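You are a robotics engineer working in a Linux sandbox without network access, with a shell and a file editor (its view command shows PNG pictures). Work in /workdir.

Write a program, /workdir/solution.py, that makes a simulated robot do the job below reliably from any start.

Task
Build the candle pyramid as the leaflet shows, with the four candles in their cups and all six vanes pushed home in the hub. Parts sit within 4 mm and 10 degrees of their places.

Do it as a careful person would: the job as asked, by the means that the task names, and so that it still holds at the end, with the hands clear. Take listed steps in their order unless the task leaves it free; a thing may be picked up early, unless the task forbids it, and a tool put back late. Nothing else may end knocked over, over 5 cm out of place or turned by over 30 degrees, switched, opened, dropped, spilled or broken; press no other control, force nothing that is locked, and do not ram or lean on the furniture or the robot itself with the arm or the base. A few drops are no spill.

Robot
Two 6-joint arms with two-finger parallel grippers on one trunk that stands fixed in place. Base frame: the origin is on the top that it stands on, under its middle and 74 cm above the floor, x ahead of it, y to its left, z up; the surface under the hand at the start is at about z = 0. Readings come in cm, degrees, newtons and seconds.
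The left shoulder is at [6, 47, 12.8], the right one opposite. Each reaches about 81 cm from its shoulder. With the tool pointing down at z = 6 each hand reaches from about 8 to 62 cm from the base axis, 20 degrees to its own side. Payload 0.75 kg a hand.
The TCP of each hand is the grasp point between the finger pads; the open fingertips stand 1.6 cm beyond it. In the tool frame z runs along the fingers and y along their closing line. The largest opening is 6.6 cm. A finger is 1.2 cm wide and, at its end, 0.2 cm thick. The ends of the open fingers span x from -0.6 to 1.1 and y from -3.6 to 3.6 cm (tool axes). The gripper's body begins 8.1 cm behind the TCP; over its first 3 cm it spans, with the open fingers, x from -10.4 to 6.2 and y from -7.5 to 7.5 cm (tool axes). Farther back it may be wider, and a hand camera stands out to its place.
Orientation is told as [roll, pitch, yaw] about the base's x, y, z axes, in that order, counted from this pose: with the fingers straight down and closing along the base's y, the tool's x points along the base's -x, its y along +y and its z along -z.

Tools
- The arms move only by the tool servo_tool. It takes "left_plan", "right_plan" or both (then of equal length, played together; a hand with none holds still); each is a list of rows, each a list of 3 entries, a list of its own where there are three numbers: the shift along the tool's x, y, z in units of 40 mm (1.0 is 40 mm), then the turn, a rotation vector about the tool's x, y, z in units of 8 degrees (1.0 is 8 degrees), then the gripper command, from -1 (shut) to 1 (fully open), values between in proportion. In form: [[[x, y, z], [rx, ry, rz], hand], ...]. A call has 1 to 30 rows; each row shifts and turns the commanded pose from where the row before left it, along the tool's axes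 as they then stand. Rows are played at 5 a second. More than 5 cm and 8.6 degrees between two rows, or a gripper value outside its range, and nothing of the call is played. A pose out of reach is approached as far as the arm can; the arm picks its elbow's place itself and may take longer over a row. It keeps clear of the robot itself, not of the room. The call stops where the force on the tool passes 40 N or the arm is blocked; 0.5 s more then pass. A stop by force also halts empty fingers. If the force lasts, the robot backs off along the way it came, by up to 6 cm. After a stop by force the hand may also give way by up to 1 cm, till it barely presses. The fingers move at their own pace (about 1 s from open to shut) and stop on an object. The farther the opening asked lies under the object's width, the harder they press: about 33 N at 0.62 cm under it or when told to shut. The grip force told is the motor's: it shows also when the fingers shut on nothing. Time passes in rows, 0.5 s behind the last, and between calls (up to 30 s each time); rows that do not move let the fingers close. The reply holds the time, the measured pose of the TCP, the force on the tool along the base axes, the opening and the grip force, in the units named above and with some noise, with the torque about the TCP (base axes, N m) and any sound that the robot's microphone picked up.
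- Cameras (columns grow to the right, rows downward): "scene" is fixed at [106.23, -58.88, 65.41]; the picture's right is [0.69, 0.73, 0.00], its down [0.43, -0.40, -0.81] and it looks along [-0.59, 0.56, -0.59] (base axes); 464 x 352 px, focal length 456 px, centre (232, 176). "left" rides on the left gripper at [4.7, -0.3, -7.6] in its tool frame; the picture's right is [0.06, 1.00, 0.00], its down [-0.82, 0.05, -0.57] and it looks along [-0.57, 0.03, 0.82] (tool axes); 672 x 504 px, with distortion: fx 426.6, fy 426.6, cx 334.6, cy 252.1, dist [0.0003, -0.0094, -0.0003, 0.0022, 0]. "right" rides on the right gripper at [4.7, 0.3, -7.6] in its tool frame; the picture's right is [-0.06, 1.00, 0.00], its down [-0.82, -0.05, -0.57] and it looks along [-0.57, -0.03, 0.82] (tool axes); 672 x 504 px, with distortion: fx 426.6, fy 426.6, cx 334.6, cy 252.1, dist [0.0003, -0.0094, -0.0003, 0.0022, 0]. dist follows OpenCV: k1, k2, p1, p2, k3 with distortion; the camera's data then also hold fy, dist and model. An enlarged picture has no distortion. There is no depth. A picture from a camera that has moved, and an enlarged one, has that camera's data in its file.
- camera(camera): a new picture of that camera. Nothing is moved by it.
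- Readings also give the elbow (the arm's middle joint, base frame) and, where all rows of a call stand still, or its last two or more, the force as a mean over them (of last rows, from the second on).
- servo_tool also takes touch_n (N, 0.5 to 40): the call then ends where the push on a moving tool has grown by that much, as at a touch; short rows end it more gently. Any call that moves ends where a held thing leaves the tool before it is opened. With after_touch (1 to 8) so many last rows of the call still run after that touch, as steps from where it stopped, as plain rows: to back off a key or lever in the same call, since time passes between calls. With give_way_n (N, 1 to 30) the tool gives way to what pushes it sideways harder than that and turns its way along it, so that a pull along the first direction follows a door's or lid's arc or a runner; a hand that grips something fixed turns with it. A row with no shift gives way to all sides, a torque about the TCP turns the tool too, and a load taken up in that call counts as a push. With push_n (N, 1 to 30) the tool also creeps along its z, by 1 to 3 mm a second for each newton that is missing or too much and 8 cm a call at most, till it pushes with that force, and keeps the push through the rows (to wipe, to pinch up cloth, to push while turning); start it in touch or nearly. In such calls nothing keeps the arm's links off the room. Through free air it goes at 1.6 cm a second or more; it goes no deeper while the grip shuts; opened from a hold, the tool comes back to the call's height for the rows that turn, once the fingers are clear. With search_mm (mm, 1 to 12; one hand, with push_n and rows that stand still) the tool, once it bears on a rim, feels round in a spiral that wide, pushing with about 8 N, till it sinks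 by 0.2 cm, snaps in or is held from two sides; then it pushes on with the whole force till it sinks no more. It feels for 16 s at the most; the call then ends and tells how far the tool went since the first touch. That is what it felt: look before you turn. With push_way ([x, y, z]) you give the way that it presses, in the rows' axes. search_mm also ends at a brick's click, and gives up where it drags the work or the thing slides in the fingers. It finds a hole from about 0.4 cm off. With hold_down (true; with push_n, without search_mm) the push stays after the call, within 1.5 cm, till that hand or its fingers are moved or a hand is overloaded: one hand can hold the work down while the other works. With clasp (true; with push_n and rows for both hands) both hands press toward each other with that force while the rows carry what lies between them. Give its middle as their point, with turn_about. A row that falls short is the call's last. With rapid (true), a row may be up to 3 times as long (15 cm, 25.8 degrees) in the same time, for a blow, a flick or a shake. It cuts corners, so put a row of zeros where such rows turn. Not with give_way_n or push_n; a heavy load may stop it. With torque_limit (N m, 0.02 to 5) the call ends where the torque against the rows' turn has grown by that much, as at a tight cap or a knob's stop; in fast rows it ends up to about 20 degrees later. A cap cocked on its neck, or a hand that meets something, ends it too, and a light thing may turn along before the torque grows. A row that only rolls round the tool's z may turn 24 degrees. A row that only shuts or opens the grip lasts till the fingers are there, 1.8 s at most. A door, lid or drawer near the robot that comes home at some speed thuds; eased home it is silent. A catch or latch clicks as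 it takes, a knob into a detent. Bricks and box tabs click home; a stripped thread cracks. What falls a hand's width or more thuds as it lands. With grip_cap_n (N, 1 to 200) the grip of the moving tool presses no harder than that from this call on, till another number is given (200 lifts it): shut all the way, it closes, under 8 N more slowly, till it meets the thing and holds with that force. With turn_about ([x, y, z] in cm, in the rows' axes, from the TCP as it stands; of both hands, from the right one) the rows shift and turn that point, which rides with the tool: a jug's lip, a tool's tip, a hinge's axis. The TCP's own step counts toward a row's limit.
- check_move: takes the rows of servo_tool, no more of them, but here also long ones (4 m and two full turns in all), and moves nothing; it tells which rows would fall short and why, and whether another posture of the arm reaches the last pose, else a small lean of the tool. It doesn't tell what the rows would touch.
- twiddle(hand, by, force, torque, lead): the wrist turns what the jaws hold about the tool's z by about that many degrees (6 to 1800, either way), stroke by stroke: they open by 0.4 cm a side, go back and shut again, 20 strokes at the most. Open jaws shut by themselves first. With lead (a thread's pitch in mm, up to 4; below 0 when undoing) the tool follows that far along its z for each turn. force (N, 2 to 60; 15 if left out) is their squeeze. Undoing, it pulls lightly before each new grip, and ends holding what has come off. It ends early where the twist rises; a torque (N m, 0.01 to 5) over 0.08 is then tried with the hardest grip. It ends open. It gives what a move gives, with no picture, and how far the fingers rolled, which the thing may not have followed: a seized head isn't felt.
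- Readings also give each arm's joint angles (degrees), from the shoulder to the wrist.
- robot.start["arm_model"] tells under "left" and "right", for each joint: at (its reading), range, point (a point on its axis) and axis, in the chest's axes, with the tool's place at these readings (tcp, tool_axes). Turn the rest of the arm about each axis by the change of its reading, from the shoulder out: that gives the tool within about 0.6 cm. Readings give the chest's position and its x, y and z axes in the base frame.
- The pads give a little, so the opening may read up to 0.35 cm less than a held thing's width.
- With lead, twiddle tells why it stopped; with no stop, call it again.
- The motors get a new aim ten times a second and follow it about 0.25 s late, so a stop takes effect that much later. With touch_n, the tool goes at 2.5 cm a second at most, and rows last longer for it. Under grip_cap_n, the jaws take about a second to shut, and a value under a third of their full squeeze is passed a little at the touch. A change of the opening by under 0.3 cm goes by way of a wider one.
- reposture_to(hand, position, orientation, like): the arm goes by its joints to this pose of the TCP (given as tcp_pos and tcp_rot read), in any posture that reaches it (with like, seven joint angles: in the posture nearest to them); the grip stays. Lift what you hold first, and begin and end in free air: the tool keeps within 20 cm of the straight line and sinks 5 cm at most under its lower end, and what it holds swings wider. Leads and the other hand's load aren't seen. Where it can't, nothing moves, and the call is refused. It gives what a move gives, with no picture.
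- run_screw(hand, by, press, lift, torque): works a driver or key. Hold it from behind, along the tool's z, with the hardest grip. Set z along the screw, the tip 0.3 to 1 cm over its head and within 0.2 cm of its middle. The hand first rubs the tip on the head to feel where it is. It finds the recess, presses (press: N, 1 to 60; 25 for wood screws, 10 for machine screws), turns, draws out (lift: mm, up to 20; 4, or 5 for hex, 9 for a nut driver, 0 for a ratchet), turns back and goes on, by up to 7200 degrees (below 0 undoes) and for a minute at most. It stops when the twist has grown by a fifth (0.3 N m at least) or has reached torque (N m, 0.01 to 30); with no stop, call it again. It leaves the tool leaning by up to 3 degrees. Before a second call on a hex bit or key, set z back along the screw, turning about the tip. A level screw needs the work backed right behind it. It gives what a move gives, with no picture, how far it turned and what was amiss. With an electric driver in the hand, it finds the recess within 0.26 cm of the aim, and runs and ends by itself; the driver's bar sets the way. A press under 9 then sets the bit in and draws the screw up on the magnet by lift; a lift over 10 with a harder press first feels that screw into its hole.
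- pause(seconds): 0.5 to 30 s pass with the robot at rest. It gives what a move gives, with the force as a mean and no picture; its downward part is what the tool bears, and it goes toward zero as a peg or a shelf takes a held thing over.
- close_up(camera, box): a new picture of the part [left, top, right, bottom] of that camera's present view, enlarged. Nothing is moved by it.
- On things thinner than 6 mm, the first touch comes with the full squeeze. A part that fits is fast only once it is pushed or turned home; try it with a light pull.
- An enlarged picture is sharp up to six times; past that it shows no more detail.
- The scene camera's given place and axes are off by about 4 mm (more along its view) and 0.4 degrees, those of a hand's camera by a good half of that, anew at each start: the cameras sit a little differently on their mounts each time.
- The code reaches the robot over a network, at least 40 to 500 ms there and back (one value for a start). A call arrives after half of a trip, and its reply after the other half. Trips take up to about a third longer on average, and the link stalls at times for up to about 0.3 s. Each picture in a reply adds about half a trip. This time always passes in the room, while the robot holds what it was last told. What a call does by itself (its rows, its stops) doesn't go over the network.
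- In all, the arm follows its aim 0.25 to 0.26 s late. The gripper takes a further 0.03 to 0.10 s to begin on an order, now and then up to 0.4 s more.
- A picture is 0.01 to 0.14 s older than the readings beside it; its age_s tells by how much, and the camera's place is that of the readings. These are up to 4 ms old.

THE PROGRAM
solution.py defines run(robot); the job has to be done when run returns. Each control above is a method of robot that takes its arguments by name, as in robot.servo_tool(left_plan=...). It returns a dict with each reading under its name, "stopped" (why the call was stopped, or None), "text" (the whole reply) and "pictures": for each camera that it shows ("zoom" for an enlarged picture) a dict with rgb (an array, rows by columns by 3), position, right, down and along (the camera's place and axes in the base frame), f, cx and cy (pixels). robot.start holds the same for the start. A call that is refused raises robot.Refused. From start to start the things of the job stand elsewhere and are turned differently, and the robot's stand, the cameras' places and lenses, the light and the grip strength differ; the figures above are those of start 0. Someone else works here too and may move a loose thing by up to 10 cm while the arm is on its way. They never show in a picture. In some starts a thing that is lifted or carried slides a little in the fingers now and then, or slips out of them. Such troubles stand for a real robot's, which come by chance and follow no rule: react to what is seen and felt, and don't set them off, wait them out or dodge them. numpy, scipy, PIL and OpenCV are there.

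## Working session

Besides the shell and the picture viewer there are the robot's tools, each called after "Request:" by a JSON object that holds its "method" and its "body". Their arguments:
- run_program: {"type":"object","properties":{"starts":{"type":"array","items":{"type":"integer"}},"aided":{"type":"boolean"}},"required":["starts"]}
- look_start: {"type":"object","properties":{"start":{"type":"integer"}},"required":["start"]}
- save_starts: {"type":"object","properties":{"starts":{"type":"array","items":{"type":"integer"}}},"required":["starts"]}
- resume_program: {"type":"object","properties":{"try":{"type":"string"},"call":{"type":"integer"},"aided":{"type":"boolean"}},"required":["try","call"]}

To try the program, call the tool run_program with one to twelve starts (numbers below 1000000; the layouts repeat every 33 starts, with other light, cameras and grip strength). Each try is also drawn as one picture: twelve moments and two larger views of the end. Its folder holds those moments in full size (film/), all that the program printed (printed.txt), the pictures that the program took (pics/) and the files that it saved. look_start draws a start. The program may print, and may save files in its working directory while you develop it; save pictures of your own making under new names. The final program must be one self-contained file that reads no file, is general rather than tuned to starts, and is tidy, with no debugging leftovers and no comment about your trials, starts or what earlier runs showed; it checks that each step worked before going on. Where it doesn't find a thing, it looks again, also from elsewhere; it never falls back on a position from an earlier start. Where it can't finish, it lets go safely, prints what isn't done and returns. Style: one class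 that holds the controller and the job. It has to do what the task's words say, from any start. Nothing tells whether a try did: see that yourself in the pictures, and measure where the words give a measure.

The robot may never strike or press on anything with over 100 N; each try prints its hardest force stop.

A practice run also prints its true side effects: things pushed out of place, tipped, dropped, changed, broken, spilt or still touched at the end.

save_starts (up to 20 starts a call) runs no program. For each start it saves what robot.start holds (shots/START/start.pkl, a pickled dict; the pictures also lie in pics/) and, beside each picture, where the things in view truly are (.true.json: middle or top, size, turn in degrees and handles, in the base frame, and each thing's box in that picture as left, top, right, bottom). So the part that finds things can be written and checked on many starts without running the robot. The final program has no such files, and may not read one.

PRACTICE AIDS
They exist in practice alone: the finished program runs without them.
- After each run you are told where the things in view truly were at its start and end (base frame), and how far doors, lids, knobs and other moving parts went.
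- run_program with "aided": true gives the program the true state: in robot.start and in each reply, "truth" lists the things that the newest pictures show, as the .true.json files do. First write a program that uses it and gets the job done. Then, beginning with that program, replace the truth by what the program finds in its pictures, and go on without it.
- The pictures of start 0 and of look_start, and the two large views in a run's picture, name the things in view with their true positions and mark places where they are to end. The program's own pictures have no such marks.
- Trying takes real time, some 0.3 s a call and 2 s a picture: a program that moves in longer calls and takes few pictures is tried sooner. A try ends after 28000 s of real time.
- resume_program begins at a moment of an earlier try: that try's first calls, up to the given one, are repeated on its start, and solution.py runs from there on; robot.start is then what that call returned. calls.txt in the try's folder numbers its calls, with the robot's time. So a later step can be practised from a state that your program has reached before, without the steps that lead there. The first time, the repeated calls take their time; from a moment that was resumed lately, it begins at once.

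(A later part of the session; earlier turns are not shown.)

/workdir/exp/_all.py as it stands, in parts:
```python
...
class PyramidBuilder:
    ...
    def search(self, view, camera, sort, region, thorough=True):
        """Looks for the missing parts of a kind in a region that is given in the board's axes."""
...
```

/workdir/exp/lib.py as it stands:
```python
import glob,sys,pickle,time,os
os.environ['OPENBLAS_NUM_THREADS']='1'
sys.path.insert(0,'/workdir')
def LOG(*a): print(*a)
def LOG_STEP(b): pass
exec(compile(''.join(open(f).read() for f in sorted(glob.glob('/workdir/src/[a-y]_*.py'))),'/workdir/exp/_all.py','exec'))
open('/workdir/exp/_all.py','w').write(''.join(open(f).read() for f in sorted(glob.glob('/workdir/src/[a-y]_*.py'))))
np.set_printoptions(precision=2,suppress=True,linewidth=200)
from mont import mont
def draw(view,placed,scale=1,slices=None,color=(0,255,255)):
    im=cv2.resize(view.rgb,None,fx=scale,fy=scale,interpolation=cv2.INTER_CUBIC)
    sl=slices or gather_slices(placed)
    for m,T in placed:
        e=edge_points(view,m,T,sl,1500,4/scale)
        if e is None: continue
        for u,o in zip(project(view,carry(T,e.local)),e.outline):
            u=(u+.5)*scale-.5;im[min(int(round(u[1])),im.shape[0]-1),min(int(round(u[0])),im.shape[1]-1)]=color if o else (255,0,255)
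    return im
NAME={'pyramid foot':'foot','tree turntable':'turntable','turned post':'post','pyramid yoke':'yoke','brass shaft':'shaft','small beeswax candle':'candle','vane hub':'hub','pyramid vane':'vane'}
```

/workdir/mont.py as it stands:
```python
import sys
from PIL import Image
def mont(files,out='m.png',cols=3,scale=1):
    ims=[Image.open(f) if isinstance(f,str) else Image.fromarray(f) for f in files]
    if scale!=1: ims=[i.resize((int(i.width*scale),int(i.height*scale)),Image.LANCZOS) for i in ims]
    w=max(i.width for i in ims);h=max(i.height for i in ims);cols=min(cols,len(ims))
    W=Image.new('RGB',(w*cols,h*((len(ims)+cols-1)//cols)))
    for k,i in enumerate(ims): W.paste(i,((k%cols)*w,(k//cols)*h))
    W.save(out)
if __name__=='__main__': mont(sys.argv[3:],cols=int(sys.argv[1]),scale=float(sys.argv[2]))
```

View /workdir/m.png

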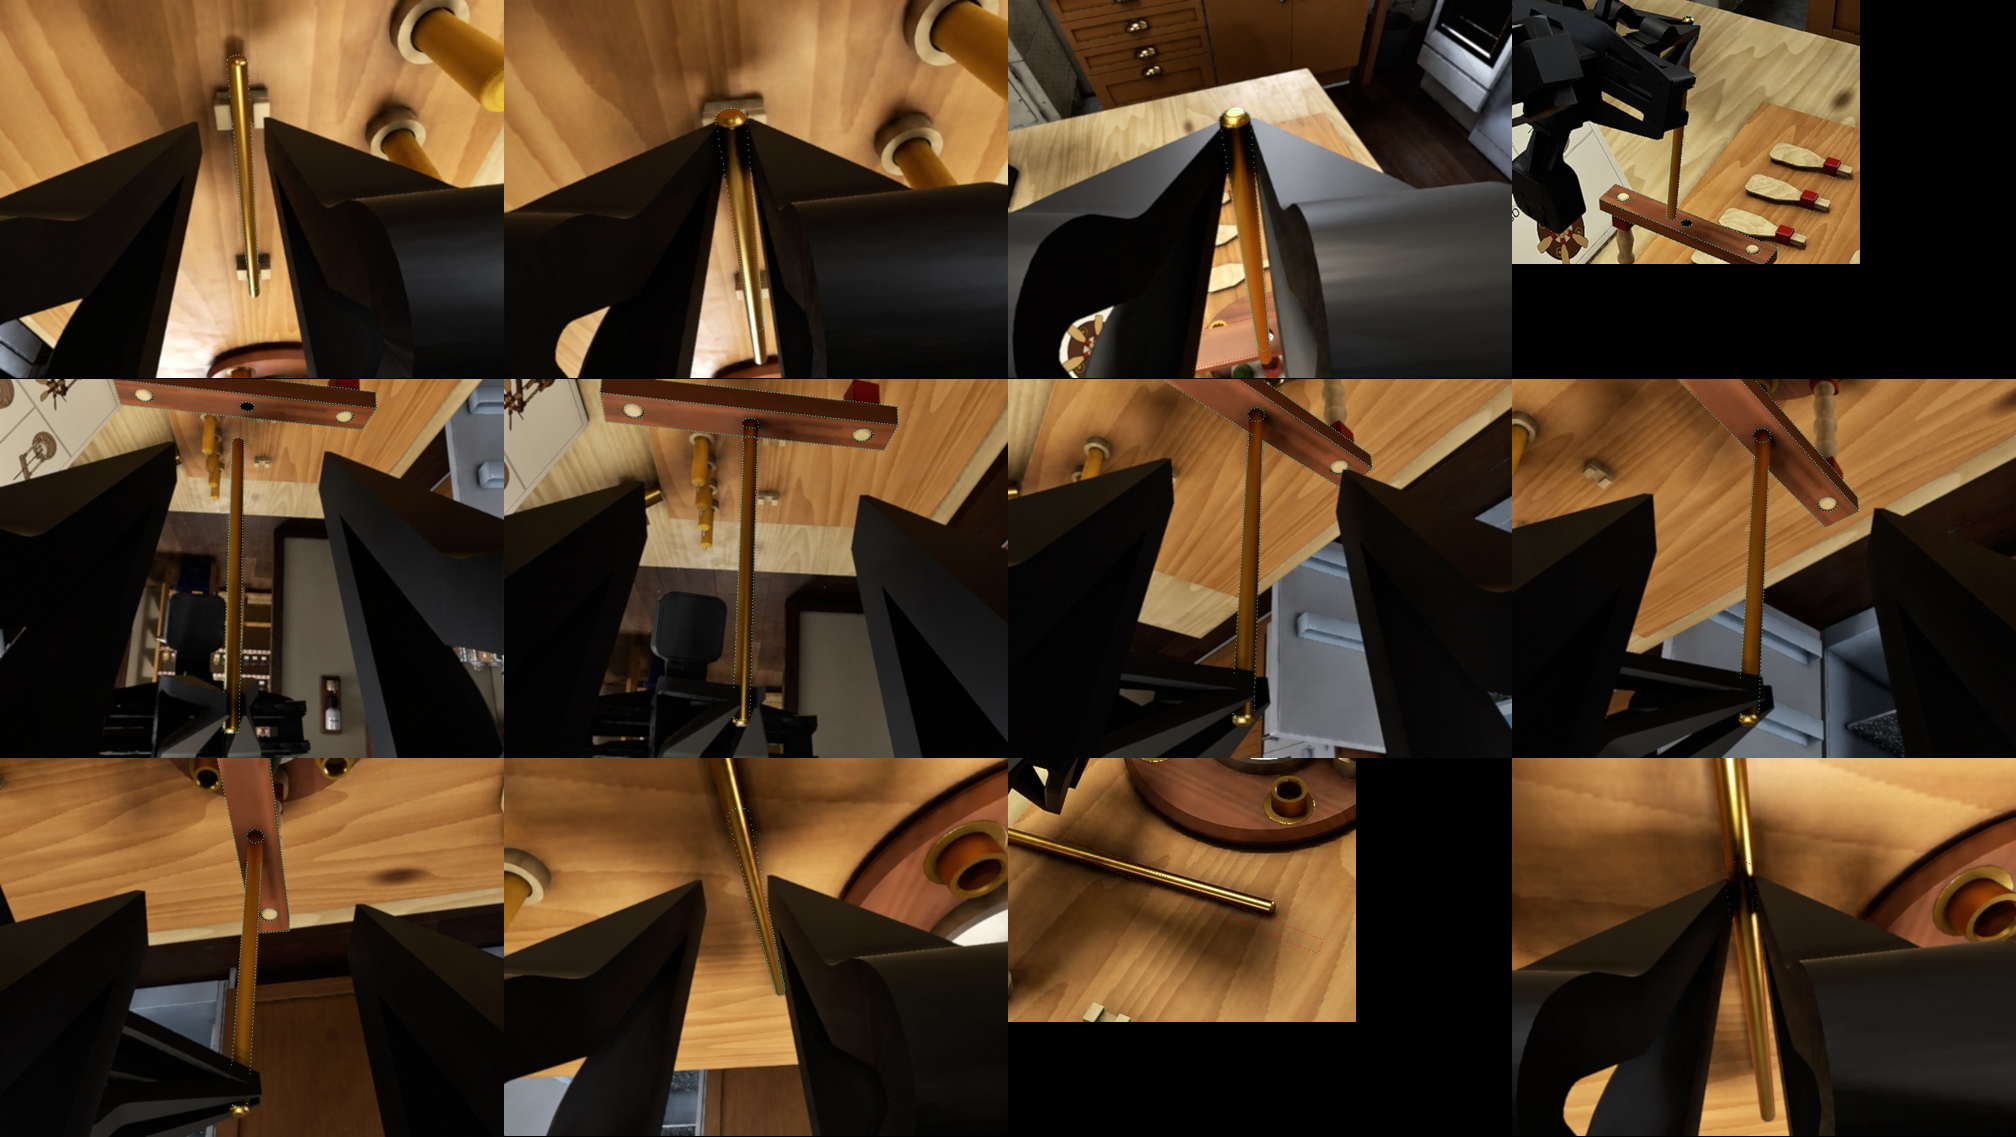

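```bash
cd /workdir; cat src/c_fit.py
```

```text
# ---------------------------------------------------------------- fitting models to a picture

FINEST = 26.  # pixels for each cm; sharper pictures are shrunk to this
JITTER = np.array([(x, y) for x in np.linspace(-5, 5, 5) for y in np.linspace(-5, 5, 5)])[:, None]


def clue_maps(view, level):
    """Edge direction and material maps of the picture shrunk by 2 ** level, as rows of one table."""
    if level not in view.maps:
        if level == 0:
            gx, gy = (cv2.Sobel(view.tone, cv2.CV_32F, a, 1 - a, scale=.25) for a in (1, 0))
            total = np.ones((1, 3), np.float32)
            xx, yy, xy = (cv2.transform(a * b, total) for a, b in ((gx, gx), (gy, gy), (gx, gy)))
            scale = 1 / (xx + yy + .25)
            sharp = np.dstack([(xx - yy) * scale, 2 * xy * scale, material_chances(view)])
        else:
            clue_maps(view, level - 1)
            finer = view.maps[level - 1][0]
            sharp = finer[:-1:2] + finer[1::2]
            sharp = (sharp[:, :-1:2] + sharp[:, 1::2]) / 4
            sharp[..., :2] *= 1.35
        view.maps[level] = sharp, cv2.GaussianBlur(sharp, (5, 5), .9)
    return view.maps[level][1]


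def look_up(view, level, pixels, channels):
    table = clue_maps(view, level)
    height, width, depth = table.shape
    cells = ((pixels + .5) * .5 ** level).astype(np.int32)
    within = (pixels[..., 0] >= 0) & (pixels[..., 1] >= 0) & (cells[..., 0] < width) & (cells[..., 1] < height)
    index = (cells[..., 1] * width + cells[..., 0]) * depth * within
    return [table.ravel()[index + c] * within for c in channels]


def skin_dots(view, model, T, slices, most=90):
    """Visible dots on a model's skin, in the camera's axes, with their materials."""
    points = carry(T, model.dots)
    keep = ((model.dot_normals @ T[:3, :3].T * unit(points)).sum(1) < -.3) & (points[:, 2] > 1)
    keep &= inside(view, project(view, points))
    keep[keep] = ~hidden(points[keep], slices)
    index = np.nonzero(keep)[0]
    index = index[np.linspace(0, len(index) - 1, min(most, len(index))).astype(int)]
    return points[index], model.dot_material[index]


def clue_score(view, level, edge_pixels, normals, dot_pixels, materials):
    """How well outlines and colours agree with the picture; leading axes count the guesses."""
    score = 0.
    if normals.shape[-2]:
        a, b = look_up(view, level, edge_pixels, (0, 1))
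        score = (a * (normals[..., 0] ** 2 - normals[..., 1] ** 2) + b * 2 * normals[..., 0] * normals[..., 1]).mean(-1)
    if len(materials):
        weight = TELLING[materials]
        score = score + look_up(view, level, dot_pixels, (2 + materials,))[0] @ weight / weight.sum()
    return score


def clues(view, model, T, slices, edge_count, dot_count):
    """Edge points with their normals and skin dots with their materials, in the camera's axes."""
    edges = edge_points(view, model, T, slices, edge_count, 2.)
    return edges and (carry(T, edges.local), edges.normals, *skin_dots(view, model, T, slices, dot_count))


def sweep(view, model, T, root, slices, random):
    """Searches widely for a model near T; root's columns span its likely errors, as twists in its own axes.

    Returns a few distinct answers, in units of these columns."""
    seen, width = clues(view, model, T, slices, 170, 80), root.shape[1]
    if seen is None:
        return []
    points, normals, dots, materials = seen
    pixels, rates = project(view, points), pixel_rates(view, points) @ twists(T) @ root
    dots, dot_rates = project(view, dots), pixel_rates(view, dots) @ twists(T) @ root
    _, sway, modes = np.linalg.svd(rates.reshape(-1, width) / np.sqrt(len(pixels)), full_matrices=False)
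    modes, sway = modes[sway > .6][:8], sway[sway > .6][:8]
    if not len(sway) or sway[0] < 1.5:
        return []
    start = np.concatenate([pixels, dots]).astype(np.float32)
    moves = (np.concatenate([rates, dot_rates]) @ modes.T).reshape(-1, len(sway)).T.astype(np.float32)
    normals = normals.astype(np.float32)

    def score(guesses, level):
        at = start + (guesses.astype(np.float32) @ moves).reshape(len(guesses), -1, 2)
        return (clue_score(view, level, at[:, :len(pixels)], normals, at[:, len(pixels):], materials)
                - .012 * (guesses ** 2).sum(1))

    size = np.sqrt(pixels.var(0).sum())
    top = int(np.clip(np.log2(min(sway[0] / 2.5, size / 4) + .1), 0, 4))
    count = int(np.clip(np.prod(np.maximum(1, 2.5 * sway / 2 ** top)) * 20, 200, 2500))
    guesses = random.normal(size=(count, len(sway))) * 1.35
    guesses[0] = 0
    families = None
    for level in range(top, -1, -1):
        step = np.minimum(2. ** level / sway, .6)
        if families is None:
            families = distinct(guesses[np.argsort(-score(guesses, level))[:200]], sway, 2.5 * 2 ** level, 10)
        for scale in (1.1, .6):
            tries = families[:, None] + random.normal(size=(len(families), 36, len(sway))) * step * scale
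            tries[:, 0] = families
            values = score(tries.reshape(-1, len(sway)), level).reshape(len(families), -1)
            best = np.take_along_axis(tries, np.argsort(-values, 1)[:, :4, None], 1)
            families = (best * np.array([.4, .3, .2, .1])[:, None]).sum(1)
        values = score(families, level)
        families = distinct(families[np.argsort(-values)][:(values > values.max() - .25).sum()], sway, 2.5, 7)
    return list(families[:3] @ modes)


def distinct(guesses, sway, apart, most):
    kept = [guesses[0]]
    for guess in guesses[1:]:
        if len(kept) < most and norm((np.array(kept) - guess) * sway, axis=1).min() > apart:
            kept.append(guess)
    return np.array(kept)


def edge_matches(view, model, T, slices, reach):
    """The picture's edges next to a model's: for each point its offsets, strengths and rate of change."""
    edges = edge_points(view, model, T, slices)
    if edges is None:
        return None
    points = carry(T, edges.local)
    edges.places, strength = edge_peaks(*edge_profiles(view, project(view, points), edges.normals, reach))
    edges.strength = np.maximum(strength - .15, 0) / (strength + .6)
    edges.rates = (edges.normals[:, None] @ pixel_rates(view, points))[:, 0]
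    return edges


def pick_edges(edges, expected, slack):
    """For each point the offset of the likeliest edge near the expected one, and a weight for it."""
    fit = edges.strength / (1 + ((edges.places - expected[:, None]) / slack) ** 2) ** 2
    best = fit.argmax(1)[:, None]
    return np.take_along_axis(edges.places, best, 1)[:, 0], np.take_along_axis(fit, best, 1)[:, 0]


def refine(view, model, T, root, start, slices):
    """Draws a model onto the nearest edges, from start (in units of root's columns) on, and rates the outcome."""
    z = start.copy()
    for reach, slack in ((5, 2.5), (3, 1.3), (2, .8)):
        U = T @ nudge(root @ z)
        edges = edge_matches(view, model, U, slices(U), reach)
        if edges is None:
            return None
        rates, step = edges.rates @ twists(U) @ root, np.zeros_like(z)
        for _ in range(3):
            offsets, support = pick_edges(edges, rates @ step, slack)
            weighted = rates.T * support * min(edges.step / 8, 1) * 9 / (1 + slack)
            step = np.linalg.solve(weighted @ rates + np.eye(len(z)), weighted @ offsets - z)
        z += step
    U = T @ nudge(root @ z)
    dots, materials = skin_dots(view, model, U, slices(U))
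    colour = clue_score(view, 0, np.zeros((0, 2)), np.zeros((0, 2)), project(view, dots), materials)
    found = np.minimum(pick_edges(edges, rates @ step, 2.)[1] / .3, 1)
    slight = .1 * len(found) * np.eye(len(z))
    possible = np.linalg.inv(np.linalg.cholesky(rates.T @ rates + slight))
    weakest = np.linalg.eigvalsh(possible @ ((rates.T * found) @ rates + found.mean() * slight) @ possible.T)[0]
    return Record(z=z, pose=U, certainty=weighted @ rates, share=edges.share, parts=(found.mean(), weakest, colour),
                  length=len(found) * edges.step * U[2, 3] / view.f,
                  score=float(.45 * found.mean() + .3 * weakest + .25 * colour))


def fit(view, model, T, root, slices, random):
    """The best fit of a model that is expected at T in the camera's axes; None where it cannot be seen."""
    corners = carry(T, model.corners[::max(1, len(model.corners) // 60)])
    corners = corners[corners[:, 2] > 1]
    if not len(corners):
        return None
    sway = np.sqrt(((pixel_rates(view, corners) @ twists(T) @ root) ** 2).sum((1, 2)).mean())
    scale = min(1., FINEST * np.median(corners[:, 2]) / view.f)
    part = window(view, project(view, corners), 3 * sway + 16 / scale, scale)
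    if part is None:
        return None
    starts = sweep(part, model, T, root, slices(T), random)
    if len(starts) < 2:
        starts.append(np.zeros(root.shape[1]))
    fits = [refine(part, model, T, root, z, slices) for z in starts]
    best = max(filter(None, fits), key=lambda f: f.score - .004 * f.z @ f.z, default=None)
    if best:
        best.sway = sway * scale
    return best


def fit_noise(view, points, T):
    """What a fit to these points of a model cannot be better than, for blurred edges and a model that is not quite
    true; worst in depth."""
    middle, radius = points.mean(0), max(1.6 * np.sqrt(points.var(0).sum()), .8)
    sight = middle - inverse(T)[:3, 3]
    blur = .008 + .2 * max(norm(sight) / view.f, 1 / FINEST)
    across = np.eye(3) - np.outer(unit(sight), unit(sight))
    noise = spread(blur, np.degrees(1.5 * blur / radius))
    noise[:3, :3] += np.outer(sight, sight) * (1.5 * blur / radius) ** 2
    noise[3:, 3:] += across * (2 * blur * np.sqrt(norm(sight) / radius) / radius) ** 2
    axes = twists(shift(*middle))
    return axes @ noise @ axes.T


def colour_spots(view, material, size):
    """The middles of patches of a material that are about size pixels wide, the clearest first."""
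    chance = cv2.GaussianBlur(material_chances(view, [material])[..., 0], (0, 0), max(size / 3.2, .8))
    reach = 2 * int(max(size * .6, 2)) + 1
    rows, columns = np.nonzero((chance == cv2.dilate(chance, np.ones((reach, reach), np.uint8))) & (chance > .28))
    spots = np.c_[columns, rows][np.argsort(-chance[rows, columns])]
    return spots[np.sort(np.unique(spots // (reach // 2), axis=0, return_index=True)[1])].astype(float)


def rough_score(view, model, T):
    """How well a rough pose (camera's axes) agrees with the picture, and that pose moved onto it."""
    seen = clues(view, model, T, gather_slices([(model, T)]), 70, 50)
    if not seen or len(seen[0]) < 12:
        return 0., T
    points, normals, dots, materials = seen
    scores = clue_score(view, 1, project(view, points) + JITTER, normals, project(view, dots) + JITTER, materials)
    return scores.max() * min(1, len(points) / 30), shift(*JITTER[scores.argmax(), 0] * T[2, 3] / view.f) @ T
```

```bash
cd /workdir; awk '/^\[(3[2-4][0-9]|39[0-9]|40[0-2]|4[5-7][0-9]) /' runs/026_start2/log.txt | grep -v "doubt\|home_in" | cut -c1-330; ls runs/026_start2/ | head -50; ls runs/026_start2/pics | wc -l; du -sh runs; df -h . | tail -1
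```

```text
[321 474s]   look left f708 yoke+.84/z1.2/s.8 shaf+.26>.89/z.5/s1.0
[323 479s]   look left f560 yoke+.96/z1.5/s.9 shaf+.22>.72/z3.1/s1.0
[323 479s] TROUBLE the shaft cannot be seen well enough at its seat
[323 479s] STEP 4 cpu 86 real 1012
[337 494s]   look scene f384 foot+.89/z.6/s.5 turn+.82/z.4/s.5 post+.89/z.3/s.5 post+.91/z.8/s.5 yoke+.86/z1.6/s.9 cand+.91/z.9/s.7 cand+.90/z.8/s.7 cand+.89/z.7/s.8 cand+.86/z.4/s.6 hub+.84/z.6/s.5 vane+.92/z.8/s.9 vane+.93/z.8/s.9 vane+.93/z.8/s.9 vane+.93/z.9/s.9 vane+.94/z.9/s.9 vane+.84/z.9/s.5
[337 494s] STEP 4 cpu 87 real 1042
[339 503s]   look right f427 shaf-.53/z1.7/s1.0
[340 503s]   look scene f2010 shaf-.43/z4.2/s.5
[347 512s]   look right f427 shaf+.65/z1.3/s.8
[348 512s]   look scene f2073 shaf-.43/z1.4/s.4
[348 512s] STEP 4 cpu 89 real 1084
[348 512s] plan shaft right 4.06 direct
[394 588s]   look right f552 shaf-.26/z3.6/s.9
[395 588s]   look scene f2123 shaf-.47/z3.9/s.7
[395 588s] STEP 4 cpu 99 real 1212
[395 588s] plan shaft right 2.5 direct
[397 593s]   look right f427 shaf-.13/z3.0/s.8
[398 593s]   look scene f2123 shaf-.25/z1.3/s.4
[399 593s]   look scene f2123 shaf-.25/z1.3/s.4
[401 598s]   look right f664 shaf+.48>.85/z5.9/s1.0
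[401 598s] moved [2.66 1.14 0.3 ] [  3.85   3.96 -12.64]
[401 598s] STEP 4 cpu 102 real 1227
[401 598s] plan shaft right 3.47 direct
[451 687s]   look left f427 yoke+.86/z.8/s.8 shaf-.29/z4.4/s.9
[453 692s]   look left f563 yoke+.91/z1.3/s.9 shaf-.56/z4.7/s.9
[453 692s] TROUBLE the shaft cannot be seen well enough at its seat
[453 692s] STEP 4 cpu 118 real 1382
[468 709s]   look scene f384 foot+.89/z.7/s.5 turn+.84/z.2/s.5 post+.89/z.1/s.5 post+.91/z.8/s.5 yoke+.87/z1.7/s.9 cand+.92/z.8/s.7 cand+.89/z.7/s.8 cand+.88/z.3/s.6 cand+.89/z.7/s.8 hub+.84/z.5/s.5 vane+.92/z.7/s.9 vane+.94/z.7/s.9 vane+.93/z.7/s.9 vane+.93/z.8/s.9 vane+.94/z.8/s.9 vane+.83/z.7/s.5
[468 709s] STEP 4 cpu 119 real 1414
[471 719s]   look right f427 shaf-.58/z4.2/s1.0
[472 719s]   look scene f2307 shaf-.61/z4.3/s.5
[477 727s]   look right f427 shaf-.49/z5.7/s1.0
[478 727s]   look scene f2304 shaf-.48/z2.6/s1.0
[478 727s] STEP 4 cpu 121 real 1446
[478 727s] plan shaft right 3.41 direct
calls.txt
ck_0022_0.pkl
ck_0039_0.pkl
ck_0073_1.pkl
ck_0115_2.pkl
ck_0164_3.pkl
ck_0176_3.pkl
ck_0177_3.pkl
ck_0204_3.pkl
ck_0249_4.pkl
ck_0294_4.pkl
ck_0309_4.pkl
ck_0323_4.pkl
ck_0337_4.pkl
ck_0348_4.pkl
ck_0371_4.pkl
ck_0386_4.pkl
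ck_0395_4.pkl
ck_0401_4.pkl
ck_0424_4.pkl
ck_0439_4.pkl
ck_0453_4.pkl
ck_0468_4.pkl
ck_0478_4.pkl
ck_0481_4.pkl
ck_0493_4.pkl
film
film.png
log.txt
ov
pics
printed.txt
solution.py
518
2.5G	runs
/dev/vda        252G  4.2G   77G   6% /
```

```bash
cd /workdir; d=runs/026_start2/ov; ls $d | sed -n '/031[0-9]/,/0349/p' | tr '\n' ' '; python3 mont.py 4 0.75 $d/0321_left.jpg $d/0323_left.jpg $d/0339_right.jpg $d/0340_scene.jpg $d/0347_right.jpg $d/0348_scene.jpg $d/0394_right.jpg $d/0395_scene.jpg $d/0451_left.jpg $d/0453_left.jpg $d/0471_right.jpg $d/0472_scene.jpg
```

```text
0312_right.jpg 0313_scene.jpg 0315_left.jpg 0317_left.jpg 0319_left.jpg 0321_left.jpg 0323_left.jpg 0339_right.jpg 0340_scene.jpg 0347_right.jpg 0348_scene.jpg 0350_right.jpg 0351_scene.jpg 0356_right.jpg 0357_scene.jpg 0360_right.jpg 0361_scene.jpg 0363_left.jpg 0365_left.jpg 0367_left.jpg 0369_left.jpg 0371_left.jpg 0388_right.jpg 0389_scene.jpg 0394_right.jpg 0395_scene.jpg 0397_right.jpg 0398_scene.jpg 0399_scene.jpg 0401_right.jpg 0403_right.jpg 0404_scene.jpg 0409_right.jpg 0410_scene.jpg 0413_right.jpg 0414_scene.jpg 0416_left.jpg 0418_left.jpg 0420_left.jpg 0422_left.jpg 0424_left.jpg 0442_right.jpg 0443_scene.jpg 0445_left.jpg 0447_left.jpg 0449_left.jpg 0451_left.jpg 0453_left.jpg 0471_right.jpg 0472_scene.jpg 0477_right.jpg 0478_scene.jpg 0480_right.jpg 0481_scene.jpg 0483_right.jpg 0484_scene.jpg 0489_right.jpg 0490_scene.jpg 
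```

View /workdir/m.png

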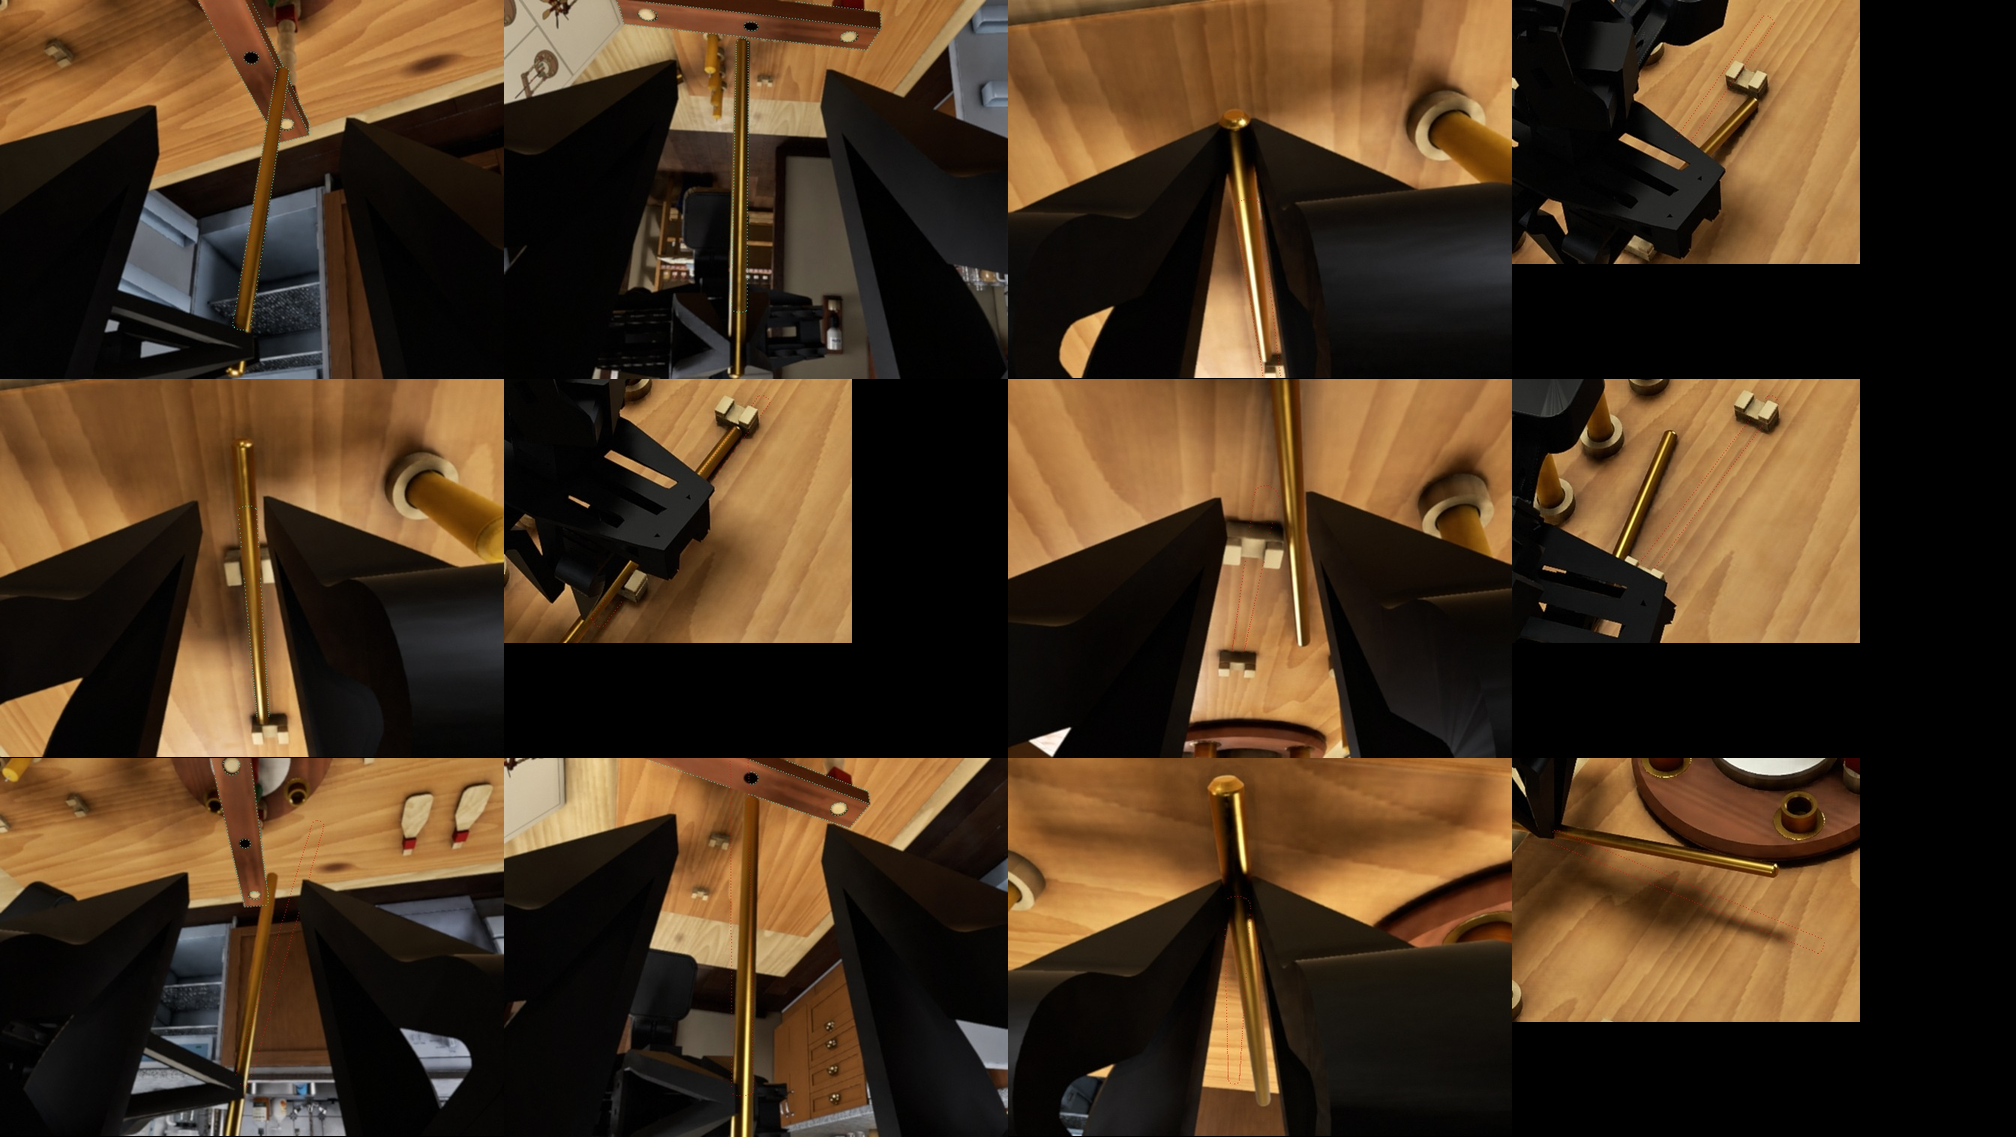

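```bash
cd /workdir; cat > exp/stats.py <<'E'
import re,sys,glob,collections,numpy as np
S=collections.defaultdict(list)
for f in sys.argv[1:]:
    for l in open(f):
        m=re.search(r'look (\w+) f(\d+) (.*)',l)
        if not m: continue
        cam='scene' if m[1]=='scene' else ('own' if m[2]=='427' else 'zoom')
        for t in m[3].split():
            g=re.match(r'(\w+)([+?-])(?:([\d.]+)(>+))?(-?[\d.]+)/z([\d.]+)/s([\d.]+)',t)
            if g: S[g[1],cam].append((g[2],float(g[3]) if g[3] else None,float(g[5]),float(g[6])))
for k in sorted(S):
    v=S[k]; ok=[x[2] for x in v if x[0]=='+' and x[1] is None]
    print(f'{k[0]:5}{k[1]:6} n{len(v):4} +{len(ok):4} slack{sum(x[1] is not None for x in v):3} -{sum(x[0]=="-" for x in v):3} ?{sum(x[0]=="?" for x in v):3}', np.percentile(ok,[2,10,50]).round(2) if ok else '', 'z', np.percentile([x[3] for x in v if x[0]=='+'],[50,90]).round(1) if ok else '')
E
python3 exp/stats.py runs/026_start{0,3,7,19}/log.txt; for s in 0 3 7 19; do grep -h "look.*[a-z]-\." runs/026_start$s/log.txt | cut -c1-120 | head -12; done
```

```text
cand own    n 159 + 151 slack  3 -  0 ?  5 [0.74 0.78 0.84] z [0.8 1.7]
cand scene  n 213 + 180 slack  6 -  0 ? 27 [0.77 0.82 0.86] z [0.5 1.5]
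cand zoom   n 193 + 161 slack  1 -  0 ? 31 [0.77 0.8  0.86] z [1.  1.8]
foot own    n  84 +  57 slack  0 -  0 ? 27 [0.7  0.76 0.85] z [0.8 1.9]
foot scene  n 119 + 117 slack  0 -  0 ?  2 [0.8  0.82 0.88] z [0.6 1.2]
foot zoom   n 236 + 235 slack  1 -  0 ?  0 [0.74 0.8  0.86] z [0.9 1.6]
hand own    n  16 +  16 slack  0 -  0 ?  0 [0.9  0.9  0.94] z [1.2 2.4]
hub  own    n 127 + 121 slack  3 -  0 ?  3 [0.7  0.71 0.76] z [0.6 1.6]
hub  scene  n 110 + 109 slack  1 -  0 ?  0 [0.7  0.74 0.79] z [1.5 2.3]
hub  zoom   n 245 + 239 slack  6 -  0 ?  0 [0.75 0.78 0.83] z [1.4 2.3]
post own    n 102 +  71 slack  3 -  0 ? 28 [0.73 0.77 0.87] z [1.  1.9]
post scene  n 162 + 157 slack  0 -  0 ?  5 [0.87 0.89 0.93] z [0.9 1.8]
post zoom   n 186 + 163 slack  4 -  0 ? 19 [0.73 0.82 0.9 ] z [1.3 2. ]
shaf own    n  44 +  31 slack  6 -  2 ?  5 [0.7  0.76 0.87] z [1.3 2.9]
shaf scene  n 119 +  94 slack  3 -  1 ? 21 [0.86 0.89 0.94] z [0.7 2.3]
shaf zoom   n 328 + 202 slack  5 -  1 ?120 [0.79 0.86 0.93] z [1. 2.]
turn own    n  51 +  47 slack  1 -  2 ?  1 [0.71 0.72 0.88] z [1.  1.8]
turn scene  n  78 +  78 slack  0 -  0 ?  0 [0.79 0.82 0.88] z [0.6 1.3]
turn zoom   n  72 +  70 slack  0 -  0 ?  2 [0.79 0.84 0.9 ] z [1.1 1.6]
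vane own    n  51 +  41 slack  9 -  0 ?  1 [0.76 0.81 0.91] z [1.9 2.8]
vane scene  n 181 + 179 slack  0 -  2 ?  0 [0.88 0.9  0.93] z [0.6 1. ]
vane zoom   n   2 +   0 slack  0 -  2 ?  0  z 
yoke own    n  68 +  61 slack  2 -  3 ?  2 [0.68 0.8  0.88] z [0.7 2.3]
yoke scene  n  82 +  79 slack  1 -  2 ?  0 [0.81 0.88 0.94] z [1.1 1.8]
yoke zoom   n 102 +  98 slack  1 -  1 ?  2 [0.83 0.87 0.92] z [1.2 2.2]
[244 411s]   look right f582 yoke-.63/z.5/s.6 shaf+.73/z2.0/s1.0
[692 1206s]   look left f1013 shaf-.59/z2.5/s.4 hub+.83/z1.1/s.5
[828 1431s]   look scene f2358 shaf-.31/z1.0/s.8 hub+.80/z1.7/s.5
[198 305s]   look right f427 shaf-.60/z2.9/s1.0
[220 338s]   look right f427 turn-.55/z1.1/s.3 shaf+.88/z.9/s.8
[227 345s]   look right f427 turn-.64/z1.2/s.3 shaf+.88/z.5/s.7
[466 744s]   look scene f452 foot+.88/z.5/s.5 turn+.87/z.5/s.5 post+.94/z1.1/s.5 post+.92/z.6/s.5 yoke+.89/z1.4/s.8 shaf
[467 744s]   look scene f2713 vane-.09/z1.6/s.7
[469 751s]   look left f1057 vane-.08/z1.7/s.9
[471 754s]   look left f860 vane-.07/z.5/s.9
[150 308s]   look right f427 yoke-.37/z2.5/s.8
[151 308s]   look scene f2329 yoke-.56/z.5/s.9
[152 308s]   look scene f2329 yoke-.56/z.4/s.9
[164 341s]   look right f427 yoke-.49/z3.4/s.9
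[174 360s]   look right f427 yoke-.57/z3.5/s.8
[244 472s]   look right f427 shaf-.63/z1.6/s.9
```

```bash
cd /workdir; cat src/b_view.py; cat exp/ck.py exp/seq.py exp/reach.py
```

```text
# ---------------------------------------------------------------- pictures

def project(view, points):
    """Pixels and depths of points given in the camera's axes."""
    depth = np.maximum(points[..., 2], .5)
    x, y = points[..., 0] / depth, points[..., 1] / depth
    if view.dist is not None:
        k1, k2, p1, p2, k3 = view.dist
        r2 = np.minimum(x * x + y * y, 1.5)
        radial = 1 + r2 * (k1 + r2 * (k2 + r2 * k3))
        x, y = (x * radial + 2 * p1 * x * y + p2 * (r2 + 2 * x * x), y * radial + p1 * (r2 + 2 * y * y) + 2 * p2 * x * y)
    return np.stack([view.cx + view.f * x, view.cy + view.fy * y], -1)


def picture_pose(picture):
    u, _, vt = np.linalg.svd(np.array([picture['right'], picture['down'], picture['along']], float).T)
    return pose(u @ vt, picture['position'])


def make_view(picture, cast=(0., 0.)):
    rgb = np.ascontiguousarray(picture['rgb'][..., :3])
    return Record(rgb=rgb, size=np.array(rgb.shape[1::-1]), f=picture['f'], fy=picture.get('fy', picture['f']),
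                  cx=picture['cx'] - .5, cy=picture['cy'] - .5, dist=picture.get('dist'), cast=cast)


def sight_lines(view, pixels):
    return unit(np.c_[(pixels - (view.cx, view.cy)) / (view.f, view.fy), np.ones(len(pixels))])


def inside(view, pixels, margin=0.):
    return ((pixels >= margin) & (pixels <= view.size - 1 - margin)).all(-1)


def gather_slices(placed, everything=False):
    """The convex slices of (model, pose) pairs in a camera's axes, but for those that the camera is in."""
    planes = [m.planes @ T[:3, :3].T for m, T in placed]
    levels = np.concatenate([m.levels + p @ T[:3, 3] for (m, T), p in zip(placed, planes)])
    keep = (levels < 0).any(1) | everything
    return Record(planes=np.concatenate(planes)[keep], levels=levels[keep],
                  centres=np.concatenate([carry(T, m.centres) for m, T in placed])[keep],
                  radii=np.concatenate([m.radii for m, _ in placed])[keep])


def hidden(points, slices):
    """Which points a camera at the origin cannot see for the slices."""
    reach = norm(points, axis=1)
    rays = points / reach[:, None]
    along = rays @ slices.centres.T
    near = ((slices.centres ** 2).sum(1) - along ** 2 < slices.radii ** 2) & (along - slices.radii < reach[:, None])
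    ray, piece = np.nonzero(near)
    rate = (slices.planes[piece] @ rays[ray, :, None])[..., 0]
    meet = (slices.levels[piece] - .012) / np.where(np.abs(rate) < 1e-9, 1e-9, rate)
    enter = np.where(rate < 0, meet, 0).max(1, initial=0)
    leave = np.minimum(np.where(rate >= 0, meet, np.inf).min(1, initial=np.inf), reach[ray] - .03)
    out = np.zeros(len(points), bool)
    out[ray[enter < leave]] = True
    return out


def edge_points(view, model, T, slices, most=220, spacing=3.):
    """Evenly spread points on the visible edges of a model whose pose in the camera's axes is T."""
    eye = inverse(T)[:3, 3]
    edges = model.edges
    sight = unit(eye - edges[:, 0])
    facing = (edges[:, 2:] * sight[:, None]).sum(2)
    outline = (facing[:, 0] > 0) != (facing[:, 1] > 0)
    index = np.nonzero(outline | (model.sharp & (facing.min(1) > .12)))[0]
    ends = carry(T, edges[index, :2])
    pixels = project(view, ends)
    seen = (ends[..., 2].min(1) > 1) & (pixels.max(1) > 0).all(1) & (pixels.min(1) < view.size).all(1)
    length = np.minimum(norm(pixels[:, 1] - pixels[:, 0], axis=1), view.size[0]) * seen
    total = np.cumsum(length)
    count = int(min(most, total[-1] / spacing)) if len(total) else 0
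    if count < 1:
        return None
    marks = (np.arange(count) + .5) / count * total[-1]
    k = np.searchsorted(total, marks)
    part = ((total[k] - marks) / length[k])[:, None]
    points = ends[k, 0] * part + ends[k, 1] * (1 - part)
    keep = inside(view, project(view, points), 2)
    possible = keep.sum()
    if slices is not None:
        keep[keep] = ~hidden(points[keep], slices)
    if not keep.any():
        return None
    k, points, part = k[keep], points[keep], part[keep]
    way = unit(pixels[k, 1] - pixels[k, 0])
    normals = np.stack([way[:, 1], -way[:, 0]], 1)
    edge = index[k]
    outward = project(view, points + .02 * (edges[edge, 2] + edges[edge, 3]) @ T[:3, :3].T) - project(view, points)
    normals *= np.where((outward * normals).sum(1) < 0, -1, 1)[:, None]
    return Record(local=carry(inverse(T), points), normals=normals, outline=outline[edge], edge=edge, part=part,
                  material=model.edge_material[edge], step=total[-1] / count, share=len(k) / max(possible, 1))


def pixel_rates(view, points):
    """How pixels move with a small shift and turn of their points, all in the camera's axes: n x 2 x 6."""
    x, y, z = points.T
    zero, x, y = np.zeros_like(z), x / z, y / z
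    return view.f * np.stack([np.stack([1 / z, zero, -x / z, -x * y, 1 + x * x, -y], 1),
                              np.stack([zero, 1 / z, -y / z, -1 - y * y, x * y, x], 1)], 1)


def edge_profiles(view, pixels, normals, reach):
    """Colour contrast across each edge point, at every half pixel up to reach on both sides."""
    offsets = np.arange(-2 * reach - 2, 2 * reach + 3) / 2
    along = np.stack([-normals[:, 1], normals[:, 0]], 1)
    spots = (pixels[:, None, None] + offsets[None, None, :, None] * normals[:, None, None]
             + np.array([-1.2, 0, 1.2])[None, :, None, None] * along[:, None, None]).astype(np.float32)
    colours = cv2.remap(view.tone, spots.reshape(-1, len(offsets), 2), None, cv2.INTER_LINEAR,
                        borderMode=cv2.BORDER_REPLICATE).reshape(len(pixels), 3, len(offsets), 3).mean(1)
    return offsets[1:-1], norm(colours[:, 2:] - colours[:, :-2], axis=2)


def edge_peaks(offsets, contrast):
    """Places and strengths of the contrast's peaks; strength 0 where there is none."""
    before, here, after = contrast[:, :-2], contrast[:, 1:-1], contrast[:, 2:]
    peak = (here > before) & (here >= after)
    places = offsets[1:-1] + .25 * (after - before) / np.where(peak, 2 * here - before - after, np.inf)
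    return places, here * peak


def tone_of(rgb):
    """The picture in channels in which a change of hue counts for more than a shadow."""
    root = np.sqrt(cv2.GaussianBlur(rgb, (0, 0), .6).astype(np.float32) + 8)
    return cv2.transform(root, np.array([[.33, .33, .33], [1, -1, 0], [.4, .4, -.8]], np.float32))


def tints(rgb):
    """How much redder than green, and how much greener than blue, as logarithms."""
    logs = np.log(rgb.astype(np.float32) + 6)
    return logs[..., 0] - logs[..., 1], logs[..., 1] - logs[..., 2]


# For each material the soft limits of its hue, its saturation (the board's is 0.55) and its brightness.
ANY = -999, -998, 998, 999
COLOURS = {PALE: ((-25, 0, 32, 42), (.03, .1, .4, .62), (30, 70, 998, 999)),
           RED: ((54, 68, 105, 125), (.25, .5, 998, 999), (12, 30, 998, 999)),
           BRASS: ((-10, 5, 30, 42), (.62, .9, 998, 999), ANY),
           WAX: ((-8, 3, 26, 34), (.75, 1.05, 998, 999), (30, 60, 998, 999)),
           DARK: ((33, 41, 64, 115), (.12, .27, .95, 1.25), (20, 45, 998, 999)),
           WHITE: (ANY, (-2, -1, .13, .26), (80, 140, 998, 999)),
           GREEN: ((-110, -80, -22, -8), (.2, .45, 998, 999), (10, 25, 998, 999)),
           BLACK: (ANY, ANY, (-2, -1, 55, 95)),
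           BOARD: ((12, 21, 32, 40), (.33, .48, .8, 1.05), (30, 70, 998, 999))}
COLOUR_TABLES = [np.array([np.interp(steps, COLOURS[m][k], (0, 1, 1, 0)) for m in sorted(COLOURS)], np.float32).T
                 for k, steps in enumerate((np.arange(-180, 181), np.arange(361) / 100, np.arange(256)))]
BOARD_TINTS = np.array([.25, .5])
TELLING = np.array([.35, 1, .5, 1, 1, .7, 1, 1, 1])


def material_chances(view, materials=slice(None)):
    rgb = cv2.GaussianBlur(view.rgb, (0, 0), .7)
    red, yellow = tints(rgb)
    red, yellow = red - view.cast[0], yellow - view.cast[1]
    steps = np.degrees(np.arctan2(red, yellow)) + 180, np.minimum(np.hypot(red, yellow) * 100, 360), rgb.max(2)
    hue, saturation, brightness = (t[:, materials][s.astype(np.int32)] for t, s in zip(COLOUR_TABLES, steps))
    return hue * saturation * brightness


def window(view, pixels, margin, scale=1.):
    """The part of a view round these pixels, made ready for fitting; None if next to nothing is left."""
    low = np.clip(pixels.min(0) - margin, 0, view.size).astype(int)
    high = np.clip(pixels.max(0) + margin, 0, view.size).astype(int)
    size = ((high - low) * scale).astype(int)
    if size.min() < 20:
        return None
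    rgb = cv2.resize(view.rgb[low[1]:high[1], low[0]:high[0]], tuple(size), interpolation=cv2.INTER_AREA)
    kx, ky = size / (high - low)
    return Record(rgb=rgb, size=size, f=view.f * kx, fy=view.fy * ky, cx=(view.cx + .5 - low[0]) * kx - .5,
                  cy=(view.cy + .5 - low[1]) * ky - .5, dist=view.dist, cast=view.cast, tone=tone_of(rgb), maps={})


def enlarged(view, zoom):
    return Record(rgb=cv2.resize(view.rgb, None, fx=zoom, fy=zoom), size=view.size * zoom, f=view.f * zoom,
                  fy=view.fy * zoom, cx=(view.cx + .5) * zoom - .5, cy=(view.cy + .5) * zoom - .5, dist=None,
                  cast=view.cast)


def paste(view, tile):
    """Copies a sharper view of the same camera into a view, at that view's exposure."""
    k = view.f / tile.f
    move = np.array([[k, 0, view.cx - k * tile.cx], [0, k, view.cy - k * tile.cy]])
    rgb = cv2.warpAffine(tile.rgb, move, tuple(view.size), borderMode=cv2.BORDER_REPLICATE)
    (left, top), (right, bottom) = np.maximum(np.round([move @ (-.5, -.5, 1), move @ (*(tile.size - .5), 1)] + np.array(.5)), 0).astype(int)
    old, new = view.rgb[top:bottom, left:right], rgb[top:bottom, left:right]
    light = [cv2.blur(part.astype(np.float32) + 10, (61, 61)) for part in (old, new)]
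    old[:] = np.clip(new * light[0] / light[1], 0, 255)
from lib import *
import lib,io
exec(open('/workdir/exp/dev.py').read().replace("def LOG(*a):","def _LOG(*a):"),lib.__dict__)
from lib import *
def load(path):
    return lib.restore(path,None)
# offline sequence test of the planner with ideal execution
from reach import *
import lib
OUT=[]
lib.LOG=lambda *a:None
class Ideal(PyramidBuilder):
    def park(s,arm,insist=True): s.set_joints(arm,s.postures(arm,pose(aim(-20*arm.side,80),(28,36*arm.side,30))))
    def go(s,arm,goal,insist=True):
        t=time.time();p=s.route(arm,goal)
        if not p: OUT.append('NOROUTE')
        elif time.time()-t>4: OUT.append(f'(route{time.time()-t:.0f}s)')
        s.set_joints(arm,goal)
    def trace(s,arm,poses,learning=0):
        q=s.postures(arm,poses[-1])
        if not np.isfinite(q).all(): OUT.append('NOSLIDE');return
        s.set_joints(arm,q)
    def set_fingers(s,arm,opening,force=0): arm.opening=opening;arm.gap=opening or s.width-.1
    def look(s,c,bodies,points=None): return [True]*len(bodies)
    def watch(s,*a,**k): pass
    def review(s,*a): pass
    def census(s): OUT.append('TROUBLE:'+str(s.last_trouble))
    def find_rotor(s,c): pass
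    def enter(s,arm,seat,stage): s.slide(arm,s.hand_at(arm,seat,stage[0]))
    def let_go(s,arm,parent):
        b=arm.held;super().let_go(arm,parent)
        if b.seat: b.local=b.seat.local
        else: b.local=shift(z=.25)@b.local
    def take(s,p):
        b=p.start.body;s.width=b.kind.grips.widths[p.grip];p.arm.gap=b.kind.grips.gaps[p.grip]
        x=f'{b.name[:2]}{p.arm.name[0].upper()}{p.cost:.0f}'+('' if p.goal.seats else '>')
        if p.goal.seats and b.kind in (POST,TURNTABLE) and p.goal.costs[p.last]>.1: x+='*'
        if b.kind is YOKE: x+=f'k{np.degrees(norm(rotation_vector(inverse(YOKE.grips.poses[p.grip])@YOKE.grips.held[p.grip]))):.0f}'
        OUT.append(x);return super().take(p)
    def turn_rotor(s,a): OUT.append(f'{a:+.0f}');super().turn_rotor(a)
for i in map(int,sys.argv[1:]):
    b=setup(i);b.__class__=Ideal;t0=time.time();OUT.clear()
    V=[p for p in b.of_kind(VANE) if p.known]
    for p in b.missing(VANE):
        xs=np.array([v.local[:2,3] for v in b.of_kind(VANE) if v.known]);far=[v for v in V if v.local[0,3]>xs[:,0].min()+5] 
        c=[shift(y=d)@v.local for v in far for d in (6.2,-6.2)]+[shift(14,6.2)@v.local for v in V]
        b.put(p,b.board,next(T for T in c if not b.overlaps(p,T)),PLAY)
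    b.robot.Refused=Trouble
    for a in b.arms: b.park(a)
    b.plan_seats();b.build()
    print(i,' '.join(OUT),f'{time.time()-t0:.0f}s','' if not b.open_seats() else 'UNDONE',flush=True)
from lib import *
from tr import truth
os.chdir('/workdir')
class R: pass
def setup(i):
    r=R();r.start=pickle.load(open(f'shots/{i}/start.pkl','rb'));b=PyramidBuilder(r);T=truth(i)
    by=[t for t in T if 'candle' in t['name']][0]['yaw']-90;by=wrap(by,180)
    S=np.array([t for t in T if 'shaft' in t['name']][0]['centre'])
    b.board.local=shift(S[0],S[1])@spin(EZ,by)@shift(4.15,27.1);B=inverse(b.board.local)
    b.stand.local=shift(b.board.local[0,3]-21,b.board.local[1,3]*0)
    for sort in KINDS:
        ps=[]
        if sort.name in STORES: ps=STORES[sort.name]
        else:
            for t in T:
                if NAME.get(t['name'])==sort.name:
                    c=np.array(t['centre'],float)
                    Rm=turn(EZ,t['yaw']+90) if sort is VANE else turn(EZ,t['yaw'])@turn(EX,t['tilt'])
                    P=B@pose(Rm,c-Rm@sort.model.middle);low=carry(P,sort.model.corners);P[2,3]+=max(0,(ground_under(low)-low[:,2]).max())
                    ps.append(P)
        for p,P in zip(b.missing(sort),ps): b.put(p,b.board,P,PLAY)
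    return b

if __name__=='__main__':
  only=os.environ.get('K')
  for i in map(int,sys.argv[1:]):
    b=setup(i);F=b.parts[0];out=f'{i:2d} ';t0=time.time()
    seats=[(TURNTABLE,shift(z=2.6),2.5)]+[(POST,shift(x,0,1.7),3) for x in(-POST_X,POST_X)]+[(YOKE,shift(z=14.1),3),(SHAFT,shift(z=1.7),15)]+[(CANDLE,shift(x,y,1.7),3) for x,y in CUPS]+[(HUB,shift(z=16.5),4)]
    used=[]
    for sort,seat,h in seats:
        body=[p for p in b.parts if p.kind is sort and p not in used][0];used.append(body)
        if not only or sort.name in only:
            t1=time.time()
            st=b.station(body,body,sort.alike,(0,0,3));go=b.station(body,F,seat@(sort.alike if sort in(YOKE,CANDLE) else spins(10)),(0,0,h),seat=True)
            p=b.plan_job(st,go)
            if not p: out+=f'[{sort.name} NONE] '
            else:
                out+=f'{sort.name[:2]}{p.arm.name[0].upper()}{p.cost:.0f}'+(f'>{p.then.arm.name[0].upper()}{p.then.cost:.0f}' if p.goal is not go else '')
                if sort is YOKE: out+=f"(skew{np.degrees(norm(rotation_vector(inverse(sort.grips.poses[p.grip])@sort.grips.held[p.grip]))):.0f} x{carry(sort.grips.held[p.grip],(.3,0,.7))[0]:.0f} w{sort.grips.widths[p.grip]})"
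                out+=(f'[{time.time()-t1:.0f}s]' if time.time()-t1>8 else '')+' '
        b.put(body,F,seat,PLAY)
    print(out,f'{time.time()-t0:.0f}s',flush=True)
```

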